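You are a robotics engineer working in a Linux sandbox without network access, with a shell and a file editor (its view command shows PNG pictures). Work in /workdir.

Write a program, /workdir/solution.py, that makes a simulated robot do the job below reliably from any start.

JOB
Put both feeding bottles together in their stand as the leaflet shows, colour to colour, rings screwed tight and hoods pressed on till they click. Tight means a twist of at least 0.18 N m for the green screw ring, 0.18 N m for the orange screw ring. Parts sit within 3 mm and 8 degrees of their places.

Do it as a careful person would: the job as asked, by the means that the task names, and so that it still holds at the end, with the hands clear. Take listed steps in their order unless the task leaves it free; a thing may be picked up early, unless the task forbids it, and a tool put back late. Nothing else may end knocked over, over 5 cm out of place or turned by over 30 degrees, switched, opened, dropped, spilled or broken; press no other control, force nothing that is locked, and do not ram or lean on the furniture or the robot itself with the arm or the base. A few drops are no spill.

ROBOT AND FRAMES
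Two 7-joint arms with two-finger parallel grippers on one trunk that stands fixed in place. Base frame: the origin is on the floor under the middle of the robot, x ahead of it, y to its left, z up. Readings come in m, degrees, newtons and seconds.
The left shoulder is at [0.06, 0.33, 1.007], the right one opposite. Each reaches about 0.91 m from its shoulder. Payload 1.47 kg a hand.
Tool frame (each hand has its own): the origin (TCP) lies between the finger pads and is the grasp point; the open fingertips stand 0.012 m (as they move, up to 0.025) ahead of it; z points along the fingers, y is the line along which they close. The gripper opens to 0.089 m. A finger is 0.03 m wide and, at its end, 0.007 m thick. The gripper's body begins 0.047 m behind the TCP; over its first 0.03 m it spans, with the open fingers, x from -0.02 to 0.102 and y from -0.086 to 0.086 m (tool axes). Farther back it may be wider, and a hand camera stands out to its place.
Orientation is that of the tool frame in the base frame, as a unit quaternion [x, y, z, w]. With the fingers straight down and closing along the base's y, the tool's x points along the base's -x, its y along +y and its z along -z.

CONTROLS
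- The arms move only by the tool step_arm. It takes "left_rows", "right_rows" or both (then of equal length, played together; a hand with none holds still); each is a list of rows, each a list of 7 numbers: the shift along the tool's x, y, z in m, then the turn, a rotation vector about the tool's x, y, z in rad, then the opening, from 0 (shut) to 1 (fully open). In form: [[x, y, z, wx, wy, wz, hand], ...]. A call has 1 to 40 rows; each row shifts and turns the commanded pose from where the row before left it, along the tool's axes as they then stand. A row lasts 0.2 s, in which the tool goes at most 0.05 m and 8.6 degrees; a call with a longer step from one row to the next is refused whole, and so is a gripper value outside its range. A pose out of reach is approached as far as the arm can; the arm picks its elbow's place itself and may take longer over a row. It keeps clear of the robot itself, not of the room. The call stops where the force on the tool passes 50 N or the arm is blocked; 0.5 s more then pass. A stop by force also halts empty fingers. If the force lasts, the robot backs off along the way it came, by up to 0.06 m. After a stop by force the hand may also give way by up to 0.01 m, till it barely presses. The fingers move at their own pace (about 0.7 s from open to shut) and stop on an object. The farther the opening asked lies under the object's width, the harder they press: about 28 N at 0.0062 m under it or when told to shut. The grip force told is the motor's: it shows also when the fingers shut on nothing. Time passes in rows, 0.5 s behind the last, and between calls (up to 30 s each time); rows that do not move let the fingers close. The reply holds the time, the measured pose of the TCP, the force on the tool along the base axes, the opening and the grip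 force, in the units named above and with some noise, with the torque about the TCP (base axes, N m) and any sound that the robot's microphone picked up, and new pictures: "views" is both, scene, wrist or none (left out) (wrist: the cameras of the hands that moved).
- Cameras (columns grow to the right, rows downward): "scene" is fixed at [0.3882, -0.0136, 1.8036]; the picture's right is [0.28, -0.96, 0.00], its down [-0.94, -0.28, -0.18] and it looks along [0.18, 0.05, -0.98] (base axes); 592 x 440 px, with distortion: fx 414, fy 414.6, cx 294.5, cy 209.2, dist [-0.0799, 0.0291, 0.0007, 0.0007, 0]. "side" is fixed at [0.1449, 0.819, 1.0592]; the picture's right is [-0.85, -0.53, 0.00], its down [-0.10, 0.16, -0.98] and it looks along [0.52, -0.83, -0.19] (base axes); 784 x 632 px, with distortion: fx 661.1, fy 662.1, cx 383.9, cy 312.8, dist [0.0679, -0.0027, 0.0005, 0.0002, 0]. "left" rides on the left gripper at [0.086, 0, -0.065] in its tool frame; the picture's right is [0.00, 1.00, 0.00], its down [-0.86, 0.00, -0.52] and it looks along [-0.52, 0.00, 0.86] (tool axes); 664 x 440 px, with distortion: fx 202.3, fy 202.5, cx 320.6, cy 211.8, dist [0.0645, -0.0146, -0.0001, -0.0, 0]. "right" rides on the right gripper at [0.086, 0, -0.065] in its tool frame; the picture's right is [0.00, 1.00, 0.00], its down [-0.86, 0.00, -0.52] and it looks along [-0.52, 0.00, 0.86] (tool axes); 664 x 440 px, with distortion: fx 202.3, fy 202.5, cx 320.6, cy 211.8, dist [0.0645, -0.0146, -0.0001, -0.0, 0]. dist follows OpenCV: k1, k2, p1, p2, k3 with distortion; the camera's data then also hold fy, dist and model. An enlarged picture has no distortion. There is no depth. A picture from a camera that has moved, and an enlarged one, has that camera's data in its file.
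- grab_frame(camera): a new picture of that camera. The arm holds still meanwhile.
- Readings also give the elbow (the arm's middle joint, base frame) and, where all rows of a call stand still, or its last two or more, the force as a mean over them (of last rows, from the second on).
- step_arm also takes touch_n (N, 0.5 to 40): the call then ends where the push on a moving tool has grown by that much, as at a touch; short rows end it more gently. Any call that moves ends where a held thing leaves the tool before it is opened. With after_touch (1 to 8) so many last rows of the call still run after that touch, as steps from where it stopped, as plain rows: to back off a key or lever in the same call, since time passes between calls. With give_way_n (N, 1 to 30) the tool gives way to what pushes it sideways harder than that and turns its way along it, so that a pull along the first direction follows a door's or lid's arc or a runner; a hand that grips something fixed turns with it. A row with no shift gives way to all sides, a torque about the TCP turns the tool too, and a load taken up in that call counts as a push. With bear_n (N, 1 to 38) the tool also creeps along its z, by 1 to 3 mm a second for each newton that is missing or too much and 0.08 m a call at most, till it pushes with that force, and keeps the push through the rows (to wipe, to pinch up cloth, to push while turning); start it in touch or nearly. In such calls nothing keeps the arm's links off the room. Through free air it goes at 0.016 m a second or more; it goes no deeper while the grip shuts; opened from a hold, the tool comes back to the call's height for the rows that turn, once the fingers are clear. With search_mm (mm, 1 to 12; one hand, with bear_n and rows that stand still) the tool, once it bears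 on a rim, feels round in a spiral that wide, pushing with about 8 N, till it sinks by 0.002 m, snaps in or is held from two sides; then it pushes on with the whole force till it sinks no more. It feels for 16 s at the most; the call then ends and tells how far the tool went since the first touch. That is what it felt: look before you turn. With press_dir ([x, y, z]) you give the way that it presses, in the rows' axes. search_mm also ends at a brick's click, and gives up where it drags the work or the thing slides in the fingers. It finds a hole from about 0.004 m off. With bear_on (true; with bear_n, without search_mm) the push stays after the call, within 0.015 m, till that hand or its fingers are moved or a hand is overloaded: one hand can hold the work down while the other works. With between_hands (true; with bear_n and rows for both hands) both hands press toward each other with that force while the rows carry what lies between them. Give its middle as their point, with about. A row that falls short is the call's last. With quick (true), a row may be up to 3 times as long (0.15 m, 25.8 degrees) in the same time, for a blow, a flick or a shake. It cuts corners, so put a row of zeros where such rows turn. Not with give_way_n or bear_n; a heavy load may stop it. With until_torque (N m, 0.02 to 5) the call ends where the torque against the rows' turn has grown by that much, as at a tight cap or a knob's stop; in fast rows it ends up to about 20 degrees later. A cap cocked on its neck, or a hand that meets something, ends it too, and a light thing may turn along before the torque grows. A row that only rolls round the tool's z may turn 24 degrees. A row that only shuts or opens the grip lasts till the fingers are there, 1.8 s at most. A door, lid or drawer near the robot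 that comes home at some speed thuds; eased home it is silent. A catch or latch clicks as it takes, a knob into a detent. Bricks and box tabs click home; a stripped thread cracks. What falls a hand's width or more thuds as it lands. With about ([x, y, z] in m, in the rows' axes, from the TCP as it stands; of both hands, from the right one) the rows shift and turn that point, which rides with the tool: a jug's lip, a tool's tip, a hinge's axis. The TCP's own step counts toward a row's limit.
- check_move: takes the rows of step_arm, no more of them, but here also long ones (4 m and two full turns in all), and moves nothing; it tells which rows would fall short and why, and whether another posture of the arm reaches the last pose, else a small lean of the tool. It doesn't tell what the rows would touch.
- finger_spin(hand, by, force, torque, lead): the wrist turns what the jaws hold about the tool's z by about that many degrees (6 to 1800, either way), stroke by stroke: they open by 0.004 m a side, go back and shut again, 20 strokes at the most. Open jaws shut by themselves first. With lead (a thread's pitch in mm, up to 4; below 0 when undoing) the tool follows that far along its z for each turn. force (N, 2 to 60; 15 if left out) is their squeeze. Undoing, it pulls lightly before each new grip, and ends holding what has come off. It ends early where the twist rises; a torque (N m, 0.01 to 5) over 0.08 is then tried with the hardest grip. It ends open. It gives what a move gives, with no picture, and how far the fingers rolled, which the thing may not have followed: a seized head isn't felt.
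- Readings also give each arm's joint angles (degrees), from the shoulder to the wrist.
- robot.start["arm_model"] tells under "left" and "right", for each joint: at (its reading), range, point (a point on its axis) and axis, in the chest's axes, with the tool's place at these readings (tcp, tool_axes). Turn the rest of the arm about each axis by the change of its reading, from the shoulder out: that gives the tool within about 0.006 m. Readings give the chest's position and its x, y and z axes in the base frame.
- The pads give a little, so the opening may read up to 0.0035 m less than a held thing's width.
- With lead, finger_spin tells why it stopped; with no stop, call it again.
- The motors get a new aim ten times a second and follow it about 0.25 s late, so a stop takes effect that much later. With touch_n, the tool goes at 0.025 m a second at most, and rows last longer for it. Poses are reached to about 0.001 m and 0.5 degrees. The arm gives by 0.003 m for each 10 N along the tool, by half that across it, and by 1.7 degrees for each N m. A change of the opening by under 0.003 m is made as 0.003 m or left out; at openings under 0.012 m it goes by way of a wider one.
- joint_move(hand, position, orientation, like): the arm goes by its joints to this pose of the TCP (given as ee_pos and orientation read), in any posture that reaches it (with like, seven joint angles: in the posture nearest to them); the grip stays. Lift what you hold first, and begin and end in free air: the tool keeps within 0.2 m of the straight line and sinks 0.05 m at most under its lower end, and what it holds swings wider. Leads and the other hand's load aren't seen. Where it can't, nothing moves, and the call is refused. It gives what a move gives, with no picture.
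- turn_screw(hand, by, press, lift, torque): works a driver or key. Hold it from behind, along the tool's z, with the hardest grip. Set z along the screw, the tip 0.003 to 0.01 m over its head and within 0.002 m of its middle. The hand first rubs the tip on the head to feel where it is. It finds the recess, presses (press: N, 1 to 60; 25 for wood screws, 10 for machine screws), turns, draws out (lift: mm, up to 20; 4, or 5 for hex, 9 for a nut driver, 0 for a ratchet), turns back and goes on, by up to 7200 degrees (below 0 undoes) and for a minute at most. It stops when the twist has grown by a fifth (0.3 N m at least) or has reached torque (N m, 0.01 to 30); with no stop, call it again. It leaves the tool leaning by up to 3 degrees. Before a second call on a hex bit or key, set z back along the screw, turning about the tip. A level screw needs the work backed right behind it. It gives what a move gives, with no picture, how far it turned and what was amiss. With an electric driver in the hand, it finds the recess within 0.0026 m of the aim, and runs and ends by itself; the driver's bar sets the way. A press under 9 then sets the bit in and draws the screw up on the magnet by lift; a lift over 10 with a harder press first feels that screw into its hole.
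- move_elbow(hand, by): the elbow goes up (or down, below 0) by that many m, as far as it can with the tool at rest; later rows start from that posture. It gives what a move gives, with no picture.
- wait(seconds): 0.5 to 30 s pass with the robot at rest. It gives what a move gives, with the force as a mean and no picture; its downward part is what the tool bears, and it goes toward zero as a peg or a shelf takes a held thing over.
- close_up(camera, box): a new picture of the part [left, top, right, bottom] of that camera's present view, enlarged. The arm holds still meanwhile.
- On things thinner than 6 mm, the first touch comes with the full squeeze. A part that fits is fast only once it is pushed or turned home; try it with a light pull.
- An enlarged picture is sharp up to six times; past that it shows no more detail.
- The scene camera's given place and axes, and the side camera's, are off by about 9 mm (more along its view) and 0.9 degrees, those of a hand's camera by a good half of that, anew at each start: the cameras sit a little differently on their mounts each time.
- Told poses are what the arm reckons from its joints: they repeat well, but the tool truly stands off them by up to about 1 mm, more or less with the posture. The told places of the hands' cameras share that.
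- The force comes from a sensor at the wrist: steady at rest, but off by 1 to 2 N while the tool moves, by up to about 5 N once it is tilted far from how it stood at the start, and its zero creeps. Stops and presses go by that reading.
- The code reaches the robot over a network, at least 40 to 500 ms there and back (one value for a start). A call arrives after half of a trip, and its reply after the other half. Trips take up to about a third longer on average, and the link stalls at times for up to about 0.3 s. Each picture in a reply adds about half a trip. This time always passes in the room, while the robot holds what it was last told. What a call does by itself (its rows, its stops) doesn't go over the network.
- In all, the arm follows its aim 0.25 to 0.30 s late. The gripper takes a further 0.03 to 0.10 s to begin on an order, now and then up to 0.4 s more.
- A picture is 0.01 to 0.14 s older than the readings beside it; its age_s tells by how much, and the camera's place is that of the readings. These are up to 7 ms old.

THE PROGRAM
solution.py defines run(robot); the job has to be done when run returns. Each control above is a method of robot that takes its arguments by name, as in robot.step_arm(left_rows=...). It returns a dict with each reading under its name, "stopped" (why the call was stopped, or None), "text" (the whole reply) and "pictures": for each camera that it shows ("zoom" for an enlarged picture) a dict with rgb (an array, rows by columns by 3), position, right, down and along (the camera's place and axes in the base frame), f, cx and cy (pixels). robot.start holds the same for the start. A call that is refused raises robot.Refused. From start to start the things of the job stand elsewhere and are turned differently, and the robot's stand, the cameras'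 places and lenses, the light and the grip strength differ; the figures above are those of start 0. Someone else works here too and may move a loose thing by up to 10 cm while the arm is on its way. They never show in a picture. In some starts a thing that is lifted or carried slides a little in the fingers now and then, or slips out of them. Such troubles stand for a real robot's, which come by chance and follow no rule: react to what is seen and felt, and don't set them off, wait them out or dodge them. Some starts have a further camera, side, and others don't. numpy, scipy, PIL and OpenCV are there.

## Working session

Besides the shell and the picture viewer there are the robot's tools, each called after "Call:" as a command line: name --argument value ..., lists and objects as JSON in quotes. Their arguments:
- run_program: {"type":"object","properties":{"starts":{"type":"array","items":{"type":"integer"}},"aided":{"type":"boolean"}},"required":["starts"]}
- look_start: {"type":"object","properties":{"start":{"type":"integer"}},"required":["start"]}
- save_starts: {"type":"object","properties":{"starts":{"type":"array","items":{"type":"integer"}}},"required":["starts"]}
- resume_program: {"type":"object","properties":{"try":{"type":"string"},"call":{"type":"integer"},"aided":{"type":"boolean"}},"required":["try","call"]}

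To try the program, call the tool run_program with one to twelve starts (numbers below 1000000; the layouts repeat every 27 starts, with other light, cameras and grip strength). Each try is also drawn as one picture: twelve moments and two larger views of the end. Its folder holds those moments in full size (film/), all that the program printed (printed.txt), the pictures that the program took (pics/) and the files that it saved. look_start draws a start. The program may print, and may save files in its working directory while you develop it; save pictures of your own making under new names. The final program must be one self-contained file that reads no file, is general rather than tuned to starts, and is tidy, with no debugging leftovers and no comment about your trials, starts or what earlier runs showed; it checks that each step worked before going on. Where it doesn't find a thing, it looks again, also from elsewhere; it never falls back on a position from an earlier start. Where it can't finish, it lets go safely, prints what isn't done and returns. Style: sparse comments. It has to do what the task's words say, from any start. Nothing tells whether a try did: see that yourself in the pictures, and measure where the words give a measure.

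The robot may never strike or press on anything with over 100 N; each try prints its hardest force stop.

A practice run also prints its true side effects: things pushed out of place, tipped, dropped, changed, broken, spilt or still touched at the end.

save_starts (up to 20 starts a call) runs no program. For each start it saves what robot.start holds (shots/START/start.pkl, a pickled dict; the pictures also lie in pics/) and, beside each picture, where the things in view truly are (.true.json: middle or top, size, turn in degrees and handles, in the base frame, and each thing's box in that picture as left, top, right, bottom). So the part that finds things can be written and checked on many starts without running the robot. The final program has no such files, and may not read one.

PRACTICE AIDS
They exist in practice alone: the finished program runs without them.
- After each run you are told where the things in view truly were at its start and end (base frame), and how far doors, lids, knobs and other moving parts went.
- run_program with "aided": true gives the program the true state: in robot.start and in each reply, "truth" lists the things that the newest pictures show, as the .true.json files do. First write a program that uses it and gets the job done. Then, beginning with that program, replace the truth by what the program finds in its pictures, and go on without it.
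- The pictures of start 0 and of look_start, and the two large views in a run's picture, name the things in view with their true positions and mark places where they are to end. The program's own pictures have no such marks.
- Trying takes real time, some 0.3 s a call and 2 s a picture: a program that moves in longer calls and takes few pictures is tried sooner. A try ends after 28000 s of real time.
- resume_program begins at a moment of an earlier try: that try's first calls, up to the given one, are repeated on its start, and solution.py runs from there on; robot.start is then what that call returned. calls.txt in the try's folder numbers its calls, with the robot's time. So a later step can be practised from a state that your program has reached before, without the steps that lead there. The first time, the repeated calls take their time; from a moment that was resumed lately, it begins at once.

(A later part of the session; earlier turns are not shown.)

```bash
cd /workdir && cat src/30_vision.py
```

```text
# ---------------------------------------------------------------- seeing

MOUNT = pose((0.0863, 0, -0.065), turn(Y, -31.13) @ turn(UP, 90))


def ramp(value, low, high):
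    return np.clip((value - low) / (high - low), 0, 1)


def chroma(image):
    return -np.diff(np.log(image + 8.0), axis=-1)


def painted(inside, outside):
    """How much an edge is trusted, by the share of the right paint on its two sides."""
    return 0.08 + 0.92 * inside * (1 - 0.75 * outside)


class Sight:
    """A pinhole camera with the picture's lens data, and the spheres of the robot that stand in its way."""

    def __init__(self, picture, camera, robot):
        self.axes, self.eye, self.robot = camera[:3, :3], camera[:3, 3], robot
        self.f, self.centre = picture["f"], np.array([picture["cx"], picture["cy"]])
        self.size = np.array(picture["rgb"].shape[1::-1])

    def project(self, points):
        local = (points - self.eye) @ self.axes
        return self.centre + self.f * local[..., :2] / np.maximum(local[..., 2:], MM)

    def frames(self, points):
        uv = self.project(points)
        above_palm = uv[..., 1] < self.centre[1] + 0.82 * self.f
        return np.all((uv > 3) & (uv < self.size - 4), -1) & above_palm

    def shows(self, points, things):
        """Which points lie in the picture with neither the robot nor the things before them."""
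        rays, depth = unit(points - self.eye), np.linalg.norm(points - self.eye, axis=1)
        centres, radii = self.robot[:, :3] - self.eye, self.robot[:, 3] + 1.5 * MM
        ahead = np.minimum(np.maximum(rays @ centres.T, 0), depth[:, None])
        free = self.frames(points) & np.all(np.sum(centres ** 2, 1) - (2 * rays @ centres.T - ahead) * ahead > radii ** 2, 1)
        steps = np.arange(1.5 * MM, min(0.17, depth.min(initial=1)), 2.5 * MM)[:, None]
        for thing in things:
            aside = np.linalg.norm(np.cross(rays, thing.middle - self.eye), axis=1)
            near = free & (aside < thing.shape.reach)
            if near.any():
                free[near] = thing.distance(points[near, None] - steps * rays[near, None]).min(1) > -0.1 * MM
        return free


class View(Sight):
    """An enlarged picture, with its colours sorted into paints by how they differ from the table's wood."""

    def __init__(self, picture, camera, wood=(0, 0), robot=np.zeros((0, 4))):
        super().__init__(picture, camera, robot)
        self.image = cv2.GaussianBlur(picture["rgb"].astype(np.float32), (0, 0), 1)
        red, yellow = np.moveaxis(chroma(self.image) - np.float32(wood), -1, 0)
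        warm, lime = (red + yellow) / 2, yellow - red
        bright = self.image.max(-1)
        light = bright / np.median(bright)
        glare = ramp(bright, 240, 250) * ramp(light, 1.05, 1.2)
        blue = ramp(yellow, -0.19, -0.32) * ramp(red, -0.36, -0.48)
        self.paints = {
            "blue": blue,
            "green": ramp(lime, 0.28, 0.48) * ramp(red, -0.15, -0.3) * ramp(yellow, -0.22, -0.07),
            "orange": (ramp(red + 0.14 * glare, 0.03, 0.14) * ramp(yellow, -0.19, -0.06) * ramp(lime, -0.47, -0.32)
                       * ramp(light, 0.35, 0.6)),
            "tan": ramp(lime, 0.06, 0.14) * ramp(lime, 0.43, 0.33) * ramp(red, 0.14, 0.07),
            "white": ramp(warm, -0.13, -0.21) * ramp(np.abs(lime), 0.25, 0.15) * (1 - blue) * ramp(light, 0.45, 0.65),
            "wood": ramp(np.abs(warm), 0.19, 0.11) * ramp(np.abs(lime), 0.2, 0.12) * (1 - glare)}

    def share(self, points, paints):
        """How much each point's pixel looks like its paint; the points' last but one axis runs with the paints."""
        uv, found = self.project(points), np.zeros(points.shape[:-1])
        for paint in np.unique(paints):
            found[..., paints == paint] = sample(self.paints[paint], uv[..., paints == paint, :])
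        return found

    def normals(self, points, tangents, sides):
        normals = unit(np.cross(tangents, points - self.eye))
        return normals * np.where(np.sum(normals * sides, 1) < 0, -1, 1)[:, None]

    def edges(self, points, normals, paints, span):
        """The offset along each normal to the best edge within the span, a trust in it, and the size of a pixel."""
        pixel = MM / np.maximum(np.linalg.norm(self.project(points + MM * normals) - self.project(points), axis=1), 0.1)
        half = int(max(2, span / np.median(pixel)))
        offsets = np.arange(-half - 3, half + 4)[:, None] * pixel
        line = points + offsets[..., None] * normals
        colours = sample(self.image, self.project(line))
        slope = np.linalg.norm(colours[3:-1] - colours[1:-3], axis=-1)
        peak = (slope[1:-1] >= slope[:-2]) & (slope[1:-1] > slope[2:])
        trust = peak * (1 - np.exp(-slope[1:-1] / 25))
        if paints is not None:
            share = self.share(line, paints)
            trust *= painted(share[:-6], share[6:])
        best, each = np.argmax(trust * (1 - 0.4 * np.linspace(-1, 1, len(trust))[:, None] ** 2), 0), np.arange(len(points))
        before, at, after = (slope[best + k, each] for k in range(3))
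        fine = np.clip((before - after) / np.minimum(2 * (before - 2 * at + after), -1e-6), -0.5, 0.5)
        return offsets[best + 3, each] + fine * pixel, trust[best, each], pixel


def fit(T, pivot, outline, views, spread, axes=np.eye(3), spans=(3, 2, 1, 0.6)):
    """Move the pose T till its outline lies on the pictures' edges.

    `outline(T, view)` gives points, tangents, outward sides and paints. `spread` is how far the pose may
    be off along (mm) and about (degrees) the given axes through the pivot. Returns the pose and the share
    of the outline that the pictures bear out."""
    spread = np.array(spread, float) * np.repeat([MM, np.pi / 180], 3) + 1e-9
    state, moved, support = np.zeros(6), T, 0.0
    for span in np.array(spans) * MM:
        rows = []
        for view in views:
            points, tangents, sides, paints = outline(moved, view)
            if len(points) > 5:
                normals = view.normals(points, tangents, sides)
                lever = np.cross(points - pivot - axes @ state[:3], normals)
                rows.append((np.hstack([normals @ axes, lever @ axes]), *view.edges(points, normals, paints, span)))
        if not rows:
            return T, 0.0
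        J, offsets, trust, pixel = (np.concatenate(column) for column in zip(*rows))
        noise, step = 0.4 * pixel + 0.1 * MM, np.zeros(6)
        for width in (1, 0.7, 0.5, 0.35, 0.35):
            weight = trust / (1 + ((offsets - J @ step) / np.maximum(width * span, noise)) ** 2) ** 2 / (2 * noise) ** 2
            step = np.linalg.solve(J.T @ (weight[:, None] * J) + np.diag(spread ** -2),
                                   J.T @ (weight * offsets) - state / spread ** 2)
        state += step
        moved = shifted(about(pivot, Rotation.from_rotvec(axes @ state[3:]).as_matrix()) @ T, axes @ state[:3])
        support = np.mean((np.abs(offsets - J @ step) < 3 * noise) & (trust > 0.03))
    return moved, support


def visible_outline(thing, sight, others):
    found = thing.outline(sight.eye)
    seen = sight.shows(found[0] + 0.3 * MM * unit(found[2]), [thing, *others])
    return [column[seen] for column in found]


def fit_thing(thing, views, others, spread, **options):
    T, support = fit(thing.pose, thing.middle, lambda T, view: visible_outline(thing.at(T), view, others),
                     views, spread, **options)
    return thing.at(T), support


def finger_outline(width):
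    """The straight edges of the fingers that the hand camera sees: points, tangents, outward sides (tool frame)."""
    edges = [((15.32, 3, -2.2), (15.32, 5.5, -2.2), 3), ((15.32, 7.03, -4), (15.32, 7.03, -15), 10),
             ((11, 0.08, -1.03), (-11, 0.08, -1.03), 14), ((-15.29, 0.08, -7), (-15.29, 0.08, -29), 14),
             ((7.22, 14, -13), (7.22, 14, -23), 8), ((7.22, 11.5, -11.2), (7.22, 13.2, -11.2), 2)]
    lines = [np.linspace(*edge) * MM for edge in edges]
    points, tangents = np.vstack(lines), np.vstack([np.gradient(line, axis=0) for line in lines])
    finger = np.array([points + (0, width / 2, fingertip(width)), tangents, points - (0, 0.004, -0.017)])
    return np.concatenate([finger, finger * (1, -1, 1)], 1)


def calibrate(pictures, widths):
    """The hand camera's true pose on the tool, from pictures of the fingers at these openings."""
    outlines = {View(picture, MOUNT): finger_outline(width) for picture, width in zip(pictures, widths)}
    shifts, score = lattice(*[np.arange(-15, 16) * MM] * 3, 0)[:, None, :3], 0
    for view, outline in outlines.items():
        points, tangents, sides = outline[:, ::2]
        normals = view.normals(points, tangents, sides) * MM
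        light = cv2.GaussianBlur(np.log(view.image.max(-1) + 10), (0, 0), 1.7)
        inner, outer = (sample(light, view.project(shifts + points + side * normals)) for side in (-1, 1))
        score += np.clip(outer - inner, -0.5, 0.5).mean(1)

    def outline(T, view):
        points, tangents, sides = outlines[view]
        seen = view.frames(apply(T, points))
        return apply(T, points)[seen], tangents[seen] @ T[:3, :3].T, sides[seen], None

    T, support = fit(pose(shifts[score.argmax(), 0]), MOUNT[:3, 3], outline, list(outlines), (4, 4, 4, 0.35, 0.35, 0.35),
                     spans=(2, 1.5, 1, 0.7, 0.5, 0.5))
    return inverse(T) @ MOUNT, support


def stencil(thing, view, others):
    """Points in space that should show each paint of the thing, and points just beside it that should not."""
    reach = thing.shape.reach + 6 * MM
    across = np.arange(-reach, reach, np.clip(reach / 17, 2 * MM, 4.5 * MM))
    targets = apply(along(thing.middle, thing.middle - view.eye), lattice(across, across, [0], 0)[:, :3])
    rays = unit(targets - view.eye)
    points = targets - reach * rays
    closest, least = points.copy(), np.ones(len(rays))
    for _ in range(22):
        gap = thing.distance(points)
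        closest[gap < least], least = points[gap < least], np.minimum(gap, least)
        points += np.where(gap < 0.3 * MM, 0, np.maximum(gap, MM))[:, None] * rays
    keep = (least < 0.3 * MM) | ((least > MM) & (least < 6 * MM))
    keep[keep] = view.shows(closest[keep], others)
    return closest[keep], thing.paint(closest[keep]), least[keep] < 0.3 * MM


def match(thing, views, others, shifts=np.zeros((1, 3))):
    """How well the thing, moved by each shift, covers its colours in the pictures: 1 at best, -1 if unseen."""
    rows = []
    for view in views:
        points, paints, inside = stencil(thing, view, others)
        rows.append((view.share(points + shifts[:, None], paints).T, paints, inside))
    share, paints, inside = (np.concatenate(column) for column in zip(*rows))
    if inside.sum() < 25 or inside.all():
        return np.full(len(shifts), -1.0)
    kinds = [inside & (paints == paint) for paint in np.unique(paints[inside])]
    covers = [np.log(share[kind].mean(0) + 0.02) for kind in kinds]
    return np.exp(np.average(covers, 0, [np.sqrt(kind.sum()) for kind in kinds])) - share[~inside].mean(0)


def search(thing, views, others, pivot, turns, span, axes=np.eye(3)):
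    """The best of these turns about the axes' z and of the shifts across it: the score and the thing so moved."""
    steps = np.linspace(-span, span, 9)
    shifts, best = lattice(steps, steps, [0], 0)[:, :3] @ axes.T, (-1.0, thing)
    for degrees in turns:
        turned = about(pivot, turn(axes[:, 2], degrees)) @ thing.pose
        scores = match(thing.at(turned), views, others, shifts)
        if scores.max() > best[0]:
            best = scores.max(), thing.at(shifted(turned, shifts[scores.argmax()]))
    return best


def traces(thing, view, others, pivot, turns, span, axes):
    """The thing turned about the axes' z and shifted across it, in the few ways that best put its outline on edges."""
    steps = np.arange(-span, span + MM / 2, MM)
    shifts, trials, scores = lattice(steps, steps, [0], 0)[:, :3] @ axes.T, [], []
    for degrees in turns:
        trials.append(about(pivot, turn(axes[:, 2], degrees)) @ thing.pose)
        points, tangents, sides, paints = visible_outline(thing.at(trials[-1]), view, others)
        across = 0.7 * MM * view.normals(points, tangents, sides)
        inner, outer = (points + shifts[:, None] + side * across for side in (-1, 1))
        slope = np.linalg.norm(sample(view.image, view.project(outer)) - sample(view.image, view.project(inner)), axis=-1)
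        trust = (1 - np.exp(-slope / 25)) * np.sqrt(painted(view.share(inner, paints), view.share(outer, paints)))
        scores.append(np.sum(trust - 0.15, 1).reshape(len(steps), -1))
    scores = np.array(scores)
    peaks = np.flatnonzero(scores == ndimage.maximum_filter(scores, 3))
    return [thing.at(shifted(trials[k // len(shifts)], shifts[k % len(shifts)])) for k in peaks[np.argsort(-scores.flat[peaks])[:8]]]
```

```bash
cd /workdir && cat src/20_shapes.py src/40_survey.py src/50_scene.py
```

```text
# ---------------------------------------------------------------- shapes and things

def sample(image, uv):
    """Bilinear lookup at any array of (column, row) places."""
    flat = uv.reshape(-1, 2).astype(np.float32)
    padded = np.zeros((len(flat) // 256 + 1, 256, 2), np.float32)
    padded.reshape(-1, 2)[:len(flat)] = flat
    found = cv2.remap(image, padded, None, cv2.INTER_LINEAR, borderMode=cv2.BORDER_REPLICATE)
    return found.reshape(-1, *image.shape[2:])[:len(flat)].reshape(uv.shape[:-1] + image.shape[2:])


class Lathe:
    """A solid of revolution about z. The profile's rows are r, z in mm and the paint from there on.

    With `creases`, its sharp rims count as edges even where both their faces show."""

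    CELL, BORDER = 0.5 * MM, 0.03

    def __init__(self, *profile, creases=False):
        self.creases = creases
        self.paints = np.array([row[2] for row in itertools.accumulate(
            profile, lambda last, row: row if len(row) == 3 else (*row, last[2]))])
        self.starts = np.array([row[:2] for row in profile]) * MM
        self.steps = np.roll(self.starts, -1, 0) - self.starts
        self.normals = unit(self.steps[:, ::-1] * (1, -1))
        self.radius, self.height = self.starts.max(0)
        self.reach = np.hypot(self.radius, self.height / 2)
        self.real = self.starts[:, 0] + self.steps[:, 0] / 2 > 0
        r, z = np.meshgrid(np.arange(0, self.radius + self.BORDER, self.CELL),
                           np.arange(-self.BORDER, self.height + self.BORDER, self.CELL))
        offset = np.stack([r, z], -1)[..., None, :] - self.starts
        share = np.clip(np.sum(offset * self.steps, -1) / np.sum(self.steps ** 2, -1), 0, 1)
        gaps = np.where(self.real, np.linalg.norm(offset - share[..., None] * self.steps, axis=-1), 1)
        level = (offset[..., 1] < 0) != (offset[..., 1] < self.steps[:, 1])
        behind = np.sum(offset * self.normals, -1) * self.steps[:, 1] < 0
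        inside = np.sum(level & behind & self.real, -1) % 2
        self.field = (gaps.min(-1) * (1 - 2 * inside)).astype(np.float32)
        self.nearest = gaps.argmin(-1)
        self.balance = np.sum(inside * r * z) / np.sum(inside * r)
        rz = np.vstack([np.linspace(a, a + step, int(np.linalg.norm(step) / 0.012) + 1, endpoint=False)
                        for a, step, normal in zip(self.starts, self.steps, self.normals) if normal[0] >= 0])
        self.cloud = np.vstack([np.insert(rz, 1, 0, 1) @ turn(UP, degrees) for degrees in range(0, 360, 30)])

    def cells(self, points):
        return np.stack([np.hypot(points[..., 0], points[..., 1]), points[..., 2] + self.BORDER], -1) / self.CELL

    def distance(self, points):
        cells = self.cells(points)
        within = np.clip(cells, 0, np.array(self.field.shape[::-1]) - 1)
        return sample(self.field, within) + 0.7 * self.CELL * np.linalg.norm(cells - within, axis=-1)

    def paint(self, points):
        r, z = np.clip(np.rint(self.cells(points)).astype(int), 0, np.array(self.field.shape[::-1]) - 1).T
        return self.paints[self.nearest[z, r]]

    def outline(self, eye):
        """Points on the rims and flanks that show as edges from the eye: place, tangent, outward side, paint."""
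        def spun(rz, azimuth):
            r, z, azimuth = np.broadcast_arrays(rz[..., 0], rz[..., 1], azimuth)
            return np.stack([r * np.cos(azimuth), r * np.sin(azimuth), z], -1).reshape(-1, 3)

        found = []
        for i in np.flatnonzero(self.real):
            start, step, normal = self.starts[i], self.steps[i], self.normals[i]
            graze = (start @ normal - normal[1] * eye[2]) / (normal[0] * np.hypot(*eye[:2]) + 1e-12)
            count = int(np.linalg.norm(step) / (2.5 * MM))
            if abs(graze) < 1 and count and normal[0] > 0:
                places = start + step * (np.arange(count)[:, None] + 0.5) / count
                azimuth = np.arctan2(eye[1], eye[0]) + np.arccos(graze) * np.array([[-1], [1]])
                found.append((spun(places, azimuth), spun(step + 0 * places, azimuth),
                              spun(normal + 0 * places, azimuth), [self.paints[i]] * (2 * count)))
            azimuth = np.arange(0, 2 * np.pi, 2.5 * MM / max(start[0], MM))
            rim, before = spun(start, azimuth), self.normals[i - 1]
            faces = [np.sum(spun(n, azimuth) * (eye - rim), 1) > 0 for n in (before, normal)]
            if before[0] * normal[1] - before[1] * normal[0] > 0.05 and start[0] > 0:
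                edge, side = faces[0] | faces[1] if self.creases else faces[0] != faces[1], before + normal
                paint = np.where(faces[0], self.paints[i - 1], self.paints[i])
            else:
                edge = faces[0] & faces[1] & ({self.paints[i - 1], self.paints[i]} == {"own", "white"})
                side, paint = step * (1 if self.paints[i] == "white" else -1), np.full(len(rim), "own")
            found.append((rim[edge], np.cross(UP, rim)[edge], spun(side, azimuth)[edge], paint[edge]))
        return [np.concatenate(column) for column in zip(*found)]


class Blocks:
    """A union of boxes; the rows are their middles and sizes in mm."""

    def __init__(self, *rows):
        rows = np.array(rows) * MM
        self.middles, self.halves = rows[:, :3], rows[:, 3:] / 2
        corner = (np.abs(self.middles) + self.halves).max(0)
        self.radius, self.height = np.hypot(*corner[:2]), corner[2]
        self.reach, self.balance = np.hypot(self.radius, self.height / 2), self.height
        self.cloud = np.vstack(self.middles + self.halves * lattice(*[(-1, 1)] * 3, 0)[:, None, :3])

    def distance(self, points):
        beyond = np.abs(points[..., None, :] - self.middles) - self.halves
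        return (np.linalg.norm(np.maximum(beyond, 0), axis=-1) + np.minimum(beyond.max(-1), 0)).min(-1)

    def paint(self, points):
        return np.full(len(points), "white")


class Pile:
    """A socket and the parts on it, each posed in the socket's frame."""

    def __init__(self, *layers):
        self.layers, self.cloud = layers, np.vstack([layer.cloud for layer in layers])
        self.radius, self.balance = layers[0].shape.radius, layers[0].shape.balance
        self.height = max(layer.foot[2] + layer.shape.height for layer in layers)
        self.reach = np.hypot(self.radius, self.height / 2)

    def distance(self, points):
        return np.min([layer.distance(points) for layer in self.layers], 0)

    def paint(self, points):
        nearest = np.argmin([layer.distance(points) for layer in self.layers], 0)
        return np.array([layer.paint(points) for layer in self.layers])[nearest, np.arange(len(points))]

    def outline(self, eye):
        # A bottle has play in its socket, so the socket counts only while it is empty.
        return [np.concatenate(column) for column in zip(*(layer.outline(eye) for layer in self.layers[1:] or self.layers))]


SHAPES = {
    "bottle": Lathe((0, 0, "own"), (25.5, 0), (27, 2), (27, 10.5, "white"), (27, 79.8, "own"), (27, 91, "white"),
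                    (24.9, 97.7), (19.6, 103), (19.6, 110), (20.7, 110.1), (20.7, 118), (17, 118), (17, 3), (0, 3)),
    "vent tube": Lathe((0, 0, "own"), (3.3, 0), (4, 1), (4, 43.6), (16.5, 53.8), (16.5, 59), (20.4, 59), (20.4, 62.4),
                       (10.5, 62.4), (10.5, 71.8), (9, 74.4), (0, 74.4), creases=True),
    "teat": Lathe((14, 0, "own"), (20.2, 0), (20.2, 1.9), (15.6, 1.9), (15.6, 15.4), (13.2, 20.6), (5, 29.5), (5.7, 34),
                  (6.3, 37.5), (4, 42), (0, 42), (0, 24), (14, 15)),
    "screw ring": Lathe((21, 0, "own"), (26, 0), (27.4, 1), (27.4, 12.2), (24.1, 14), (24.1, 19), (22.6, 21),
                        (16.5, 21), (16.5, 17.7), (21, 17.7)),
    "hood": Lathe((24.6, 0, "own"), (27.4, 0), (27.4, 29), (22, 44), (17, 50), (0, 50), (0, 48), (16, 48), (24.6, 29)),
    "socket": Lathe((28, 8, "own"), (33.5, 8), (32.2, 34), (28.9, 34)),
    "plate": Blocks((0, 0, 4, 180, 88, 8)),
    "rack": Blocks((0, 0, 2, 132, 72, 4), (0, 0, 67, 120, 50, 4), (-58, 0, 34, 4, 50, 68), (58, 0, 34, 4, 50, 68)),
}
PAINTS = {"vent tube": "blue", "teat": "tan"}
# The leaflet's steps, each with the height over the table at which the part's foot comes to rest.
SEATS = {"bottle": 0.010, "vent tube": 0.068, "teat": 0.131, "screw ring": 0.1215, "hood": 0.131}
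PITCH, THREAD = 4 * MM, 6 * MM


class Thing:
    """A shape with its pose, which is None while the thing has yet to be found."""

    def __init__(self, kind, colour, T=None, shape=None):
        self.kind, self.colour, self.shape = kind, colour, shape or SHAPES[kind]
        self.pose, self.last = T, None

    def __str__(self):
        return f"{self.colour} {self.kind}"

    @property
    def foot(self):
        return self.pose[:3, 3]

    @property
    def axis(self):
        return self.pose[:3, 2]

    @property
    def middle(self):
        return self.foot + self.axis * self.shape.height / 2

    @property
    def cloud(self):
        return apply(self.pose, self.shape.cloud)

    def at(self, T):
        return Thing(self.kind, self.colour, T, self.shape)

    def lose(self):
        if self.pose is not None:
            self.pose, self.last = None, self.pose

    def local(self, points):
        return (points - self.foot) @ inverse(self.pose[:3, :3]).T

    def distance(self, points):
        return self.shape.distance(self.local(points))

    def paint(self, points):
        paints = self.shape.paint(self.local(points))
        return np.where(paints == "own", self.colour, paints)

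    def outline(self, eye):
        points, tangents, sides, paints = self.shape.outline(self.local(eye))
        axes = self.pose[:3, :3].T
        return apply(self.pose, points), tangents @ axes, sides @ axes, np.where(paints == "own", self.colour, paints)


def gap_to(things, points, within):
    """Distance from the points to the nearest of the things, told only up to `within`."""
    gap = np.array(np.broadcast_to(within, points.shape[:-1]), float)
    for thing in things:
        near = np.sum((points - thing.middle) ** 2, -1) < (thing.shape.reach + within) ** 2
        if near.any():
            gap[near] = np.minimum(gap[near], thing.distance(points[near]))
    return gap


# ---------------------------------------------------------------- surveying the table

CELL, TALLEST, FRONT, FAINT = 0.005, 0.27, 0.37, 0.15
GRID = np.stack(np.meshgrid(np.arange(0.2, 1.15, CELL), np.arange(-0.8, 0.7, CELL), [TABLE], indexing="ij"), -1)[:, :, 0]


def resting_ways(shape):
    """The attitudes in which a shape stays on the table, its base first, each posed with its middle over the origin."""
    if not isinstance(shape, Lathe):
        return [pose((0, 0, TABLE))]
    rim = np.vstack([shape.starts, shape.starts * (-1, 1)])
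    ways = []
    for *normal, depth in ConvexHull(rim).equations:
        feet = rim[np.abs(rim @ normal + depth) < 1e-6]
        lean = np.degrees(np.arctan2(normal[0], -normal[1]))
        side = (feet - (0, shape.balance)) @ (-normal[1], normal[0])
        if normal[0] > -1e-6 and side.min() < -2 * MM and side.max() > 2 * MM and np.ptp(side) > 0.3 * shape.height:
            axes = turn(Y, abs(lean))
            ways.append(pose((-axes[0, 2] * shape.balance, 0, TABLE - depth), axes))
    return sorted(ways, key=lambda T: -T[2, 2])


def wood_colour(view):
    """The commonest colour of the table right before the robot."""
    near = GRID[(np.abs(GRID[..., :2] - (0.48, -0.03)) < (0.1, 0.25)).all(-1)]
    return np.median(chroma(sample(view.image, view.project(near[view.frames(near)]))), 0)


def best_views(views, point, count):
    framed = [view for view in views if view.frames(point + lattice(*[(-0.02, 0.02)] * 3, 0)[:, :3]).all()]
    return sorted(framed, key=lambda view: np.linalg.norm(view.eye - point))[:count]


def blobs(views, thing, count):
    """Places on the table over which the thing's main paint gathers in all views."""
    points = GRID + UP * (thing.foot[2] + thing.axis[2] * thing.shape.balance - TABLE)
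    paint = "white" if thing.kind == "bottle" else thing.colour
    framed = [view.frames(points) for view in views]
    total = sum(seen * sample(view.paints[paint], view.project(points)) for view, seen in zip(views, framed))
    cover, size = (total / np.maximum(sum(framed), 1.3)) ** 2, min(thing.shape.radius, 0.045) / CELL
    score = ndimage.uniform_filter(cover, int(2 * size)) - 1.3 * ndimage.uniform_filter(cover, int(3.5 * size))
    score = ndimage.gaussian_filter(score, 1)
    peaks = (score == ndimage.maximum_filter(score, 9)) & (score > 0.01) & (np.hypot(*GRID.T[:2]).T < 1)
    return GRID[peaks][np.argsort(-score[peaks])[:count]] - UP * TABLE


def settle(thing, views, others, span):
    """Search round the thing's place on the table, coarsely first; the score and the thing so moved."""
    turning = thing.kind == "rack" or abs(thing.axis[2]) < 0.99
    for turns in (range(0, 360, 20), (-10, -5, 0, 5, 10), (-2, 0, 2)):
        pivot = thing.foot + thing.axis * thing.shape.balance
        score, thing = search(thing, views, others, pivot, turns if turning else [0], span)
        span /= 3.5
        if score < FAINT:
            break
    return score, thing


def refine(thing, views, others, spread=3):
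    """Fit a thing that rests on the table; one that lies may also turn and rock."""
    lying = abs(thing.axis[2]) < 0.99
    return fit_thing(thing, views, others, (spread, spread, 2, 5, 5, 5) if lying else (spread, spread, 0, 0, 0, 0))


def rating(score, support, views):
    """One figure for colours and edges; what few views show may be a picture on a leaflet."""
    return np.sqrt(max(score, 0)) * support ** 2 * min(1, (1 + len(views)) / 4)


def sightings(thing, views, known, guesses):
    """The places near the guessed poses where the thing may rest, each with a rating."""
    found = []
    for trial in map(thing.at, guesses):
        near = best_views(views, trial.middle, 4)
        if near and not any(overlap(trial, other) for other in known):
            score, trial = settle(trial, near, known, 0.018)
            if score > FAINT:
                trial, support = (trial, score ** 2) if thing.kind == "rack" else refine(trial, near, known)
                found.append((rating(score, support, near), trial))
    return found


def seat_pose(part, stack):
    return shifted(stack.pose, SEATS[part.kind] * UP)


def seated(part, stack, within):
    miss = part.middle - part.at(seat_pose(part, stack)).middle
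    return max(np.hypot(*miss[:2]), abs(miss[2])) < within and angle(part.axis, UP) < 6


def next_kind(stack):
    return [*SEATS, None][len(stack.shape.layers) - 1] if stack.kind == "stack" else None


def perch(part, stack, views, known):
    """How the part may sit on the stack, seated or askew, with a rating."""
    seat = part.at(seat_pose(part, stack))
    near, steps = best_views(views, seat.middle, 4), np.arange(-4, 5) * 3 * MM
    shifts, score, trial = lattice(steps, steps, np.arange(6) * 4 * MM, 0)[:, :3], 0, seat
    for tilt, heading in [(0, 0), *itertools.product((12, 25, 40), range(0, 360, 45))] if near else ():
        tilted = about(seat.middle, turn(turn(UP, heading) @ X, tilt)) @ seat.pose
        scores = match(part.at(tilted), near, known, shifts) - tilt / 500
        if scores.max() > score:
            score, trial = scores.max(), part.at(shifted(tilted, shifts[scores.argmax()]))
    trial, support = fit_thing(trial, near, known, (3, 3, 3, 6, 6, 0))
    return rating(score, support, near), trial


def overlap(thing, other):
    perched = other.kind == "stack" and thing.cloud[:, 2].min() > TABLE + 0.007
    return not perched and np.linalg.norm((thing.middle - other.middle)[:2]) < 0.022


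def locate(wanted, views, known, upright=False):
    """Give the wanted things the best-rated places that nothing else has taken."""
    known, rated = list(known), []
    for thing in {str(thing): thing for thing in wanted}.values():
        ways = resting_ways(thing.shape)[:1 if upright else None]
        guesses = [shifted(way, place) for way in ways for place in blobs(views, thing.at(way), 10)]
        rated += sightings(thing, views, known, guesses)
    for thing in wanted:
        if thing.last is not None:
            steps = np.arange(-3, 4) * 0.03 if thing.kind == "stack" else [0]
            rated += sightings(thing, views, known, shifted(thing.last, lattice(steps, steps, [0], 0)[:, :3]))
            rated += [perch(thing, stack, views, known) for stack in known if next_kind(stack) == thing.kind]
    for merit, trial in sorted(rated, key=lambda sighting: -sighting[0]):
        thing = next((thing for thing in wanted if thing.pose is None and str(thing) == str(trial)), None)
        if thing and merit > 0.19 and not any(overlap(trial, other) for other in known):
            thing.pose = trial.pose
            known.append(thing)


def unexplained(view, things):
    """Two maps of the picture: bare wood, and what is neither wood, nor the robot, nor one of the things."""
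    taken = np.zeros(view.size[::-1], np.uint8)
    for thing in things:
        outline = cv2.convexHull(np.clip(view.project(thing.cloud), -5e3, 5e3).astype(np.int32))
        cv2.fillConvexPoly(taken, outline, 1)
    for *centre, radius in np.vstack([view.robot, TRUNK]):
        depth = (centre - view.eye) @ view.axes[:, 2]
        if depth > radius:
            cv2.circle(taken, view.project(np.array(centre)).astype(int).tolist(), int(1.4 * view.f * radius / depth), 1, -1)
    taken = cv2.dilate(taken, np.ones((11, 11), np.uint8)) > 0
    patches, _ = ndimage.label(ndimage.binary_opening(view.paints["wood"] > 0.4, iterations=2) | taken)
    wood = (patches > 0) & (np.bincount(patches.ravel())[patches] > 8000)
    return np.stack([wood & ~taken, ~wood & ~taken], -1).astype(np.float32)


def clutter_heights(views, things):
    """How high everything else on the table may stand over each cell of the grid."""
    maps = [unexplained(view, things) for view in views]

    def filled(cells, level, witnesses):
        points, cells = GRID[cells] + UP * level, cells.copy()
        wood, strange = sum(view.frames(points)[:, None] * sample(found, view.project(points))
                            for view, found in zip(views, maps)).T
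        cells[cells] = (wood < 0.5) & (strange > witnesses - 0.5)
        return ndimage.binary_opening(cells, np.ones((3, 3)))

    standing = filled(GRID[..., 0] > FRONT, 0, 2)
    groups, _ = ndimage.label(standing)
    wide = [k for k, box in enumerate(ndimage.find_objects(groups), 1) if (box[1].stop - box[1].start) * CELL > 0.28]
    # The wide ones are leaflets, which lean back from their front edge.
    leaflets = np.maximum.accumulate(np.isin(groups, wide), 0)
    heights = np.minimum(1.75 * CELL * np.cumsum(leaflets, 0), TALLEST)
    standing &= ~leaflets
    for level in np.arange(0.01, TALLEST, 0.01):
        heights[standing] = np.maximum(heights[standing], level)
        overhang = filled(ndimage.binary_dilation(standing, np.ones((3, 3))), level, 2) if level < 0.07 else False
        standing = filled(standing, level, 0) | overhang
    return heights


class Scene:
    """What is known of the table."""

    def __init__(self):
        self.rack, self.plate = Thing("rack", "white"), Thing("plate", "white")
        self.stacks = [Thing("stack", colour, shape=Pile(Thing("socket", colour, pose()))) for colour in COLOURS]
        self.loose = [Thing(kind, PAINTS.get(kind, colour)) for kind in SEATS for colour in COLOURS]
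        self.area = []
        self.set_clutter(np.interp(GRID[..., 0], (0.6, 0.75), (0.19, TALLEST)))

    def missing(self):
        return [thing for thing in self.loose + self.stacks if thing.pose is None]

    def has_stand(self):
        return all(stack.pose is not None for stack in self.stacks)

    def things(self, *but):
        every = [self.rack, self.plate, *self.loose, *self.stacks]
        return [thing for thing in every if thing.pose is not None and thing not in but]

    def set_clutter(self, heights):
        free = np.arange(0, TALLEST + 0.13, 0.01) >= heights[..., None] + np.where(heights > 0, 0.005, 0)[..., None]
        self.field = ndimage.distance_transform_edt(free, sampling=(CELL, CELL, 0.01)) - CELL / 2

    def update(self, views):
        """Check what is known against the pictures, find what is missing, and map the rest."""
        self.plate.pose = None
        for thing in self.things():
            rated = sightings(thing, views, self.things(thing), [thing.pose])
            if rated and rated[0][0] > 0.35:
                thing.pose = rated[0][1].pose
            else:
                thing.lose()
        if self.rack.pose is None:
            locate([self.rack], views, self.things())
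        locate([thing for thing in self.missing() if thing.last is None], views, self.things(), upright=True)
        locate([stack for stack in self.stacks if stack.pose is None], views, self.things())
        locate(self.missing(), views, self.things())
        if self.has_stand():
            one, other = (stack.foot for stack in self.stacks)
            self.plate.pose = pose((one + other) / 2, turn(UP, np.degrees(np.arctan2(*(other - one)[1::-1]))))
            self.area += [thing.middle[:2] for thing in self.things()]
        self.set_clutter(clutter_heights(views, self.things()))

    @contextlib.contextmanager
    def supposing(self, gone, added=()):
        """For a while, take it that these loose parts are gone and parts of these kinds sit on the stacks."""
        loose, shapes = self.loose, [stack.shape for stack in self.stacks]
        self.loose = [part for part in loose if part not in gone]
        for stack, kind in itertools.product(self.stacks, added):
            heap(stack, kind)
        try:
            yield
        finally:
            self.loose = loose
            for stack, shape in zip(self.stacks, shapes):
                stack.shape = shape

    def room(self, spheres, but=(), enough=0.03):
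        """The least gap between each set of spheres and all that stands on the table."""
        centres, radii = spheres[..., :3], spheres[..., 3]
        cells = np.moveaxis((centres - GRID[0, 0]) / (CELL, CELL, 0.01), -1, 0)
        clutter = ndimage.map_coordinates(self.field, cells, order=1, mode="nearest")
        return (np.minimum(clutter, gap_to(self.things(*but), centres, radii + enough)) - radii).min(-1)


def heap(stack, kind, sunk=0):
    """Put a part of this kind on top of the stack's model, in place of one that may be there."""
    part = Thing(kind, PAINTS.get(kind, stack.colour), pose((SEATS[kind] - sunk) * UP))
    stack.shape = Pile(*(layer for layer in stack.shape.layers if layer.kind != kind), part)


def headroom(spheres):
    return (spheres[..., 2] - spheres[..., 3]).min(-1) - TABLE
```

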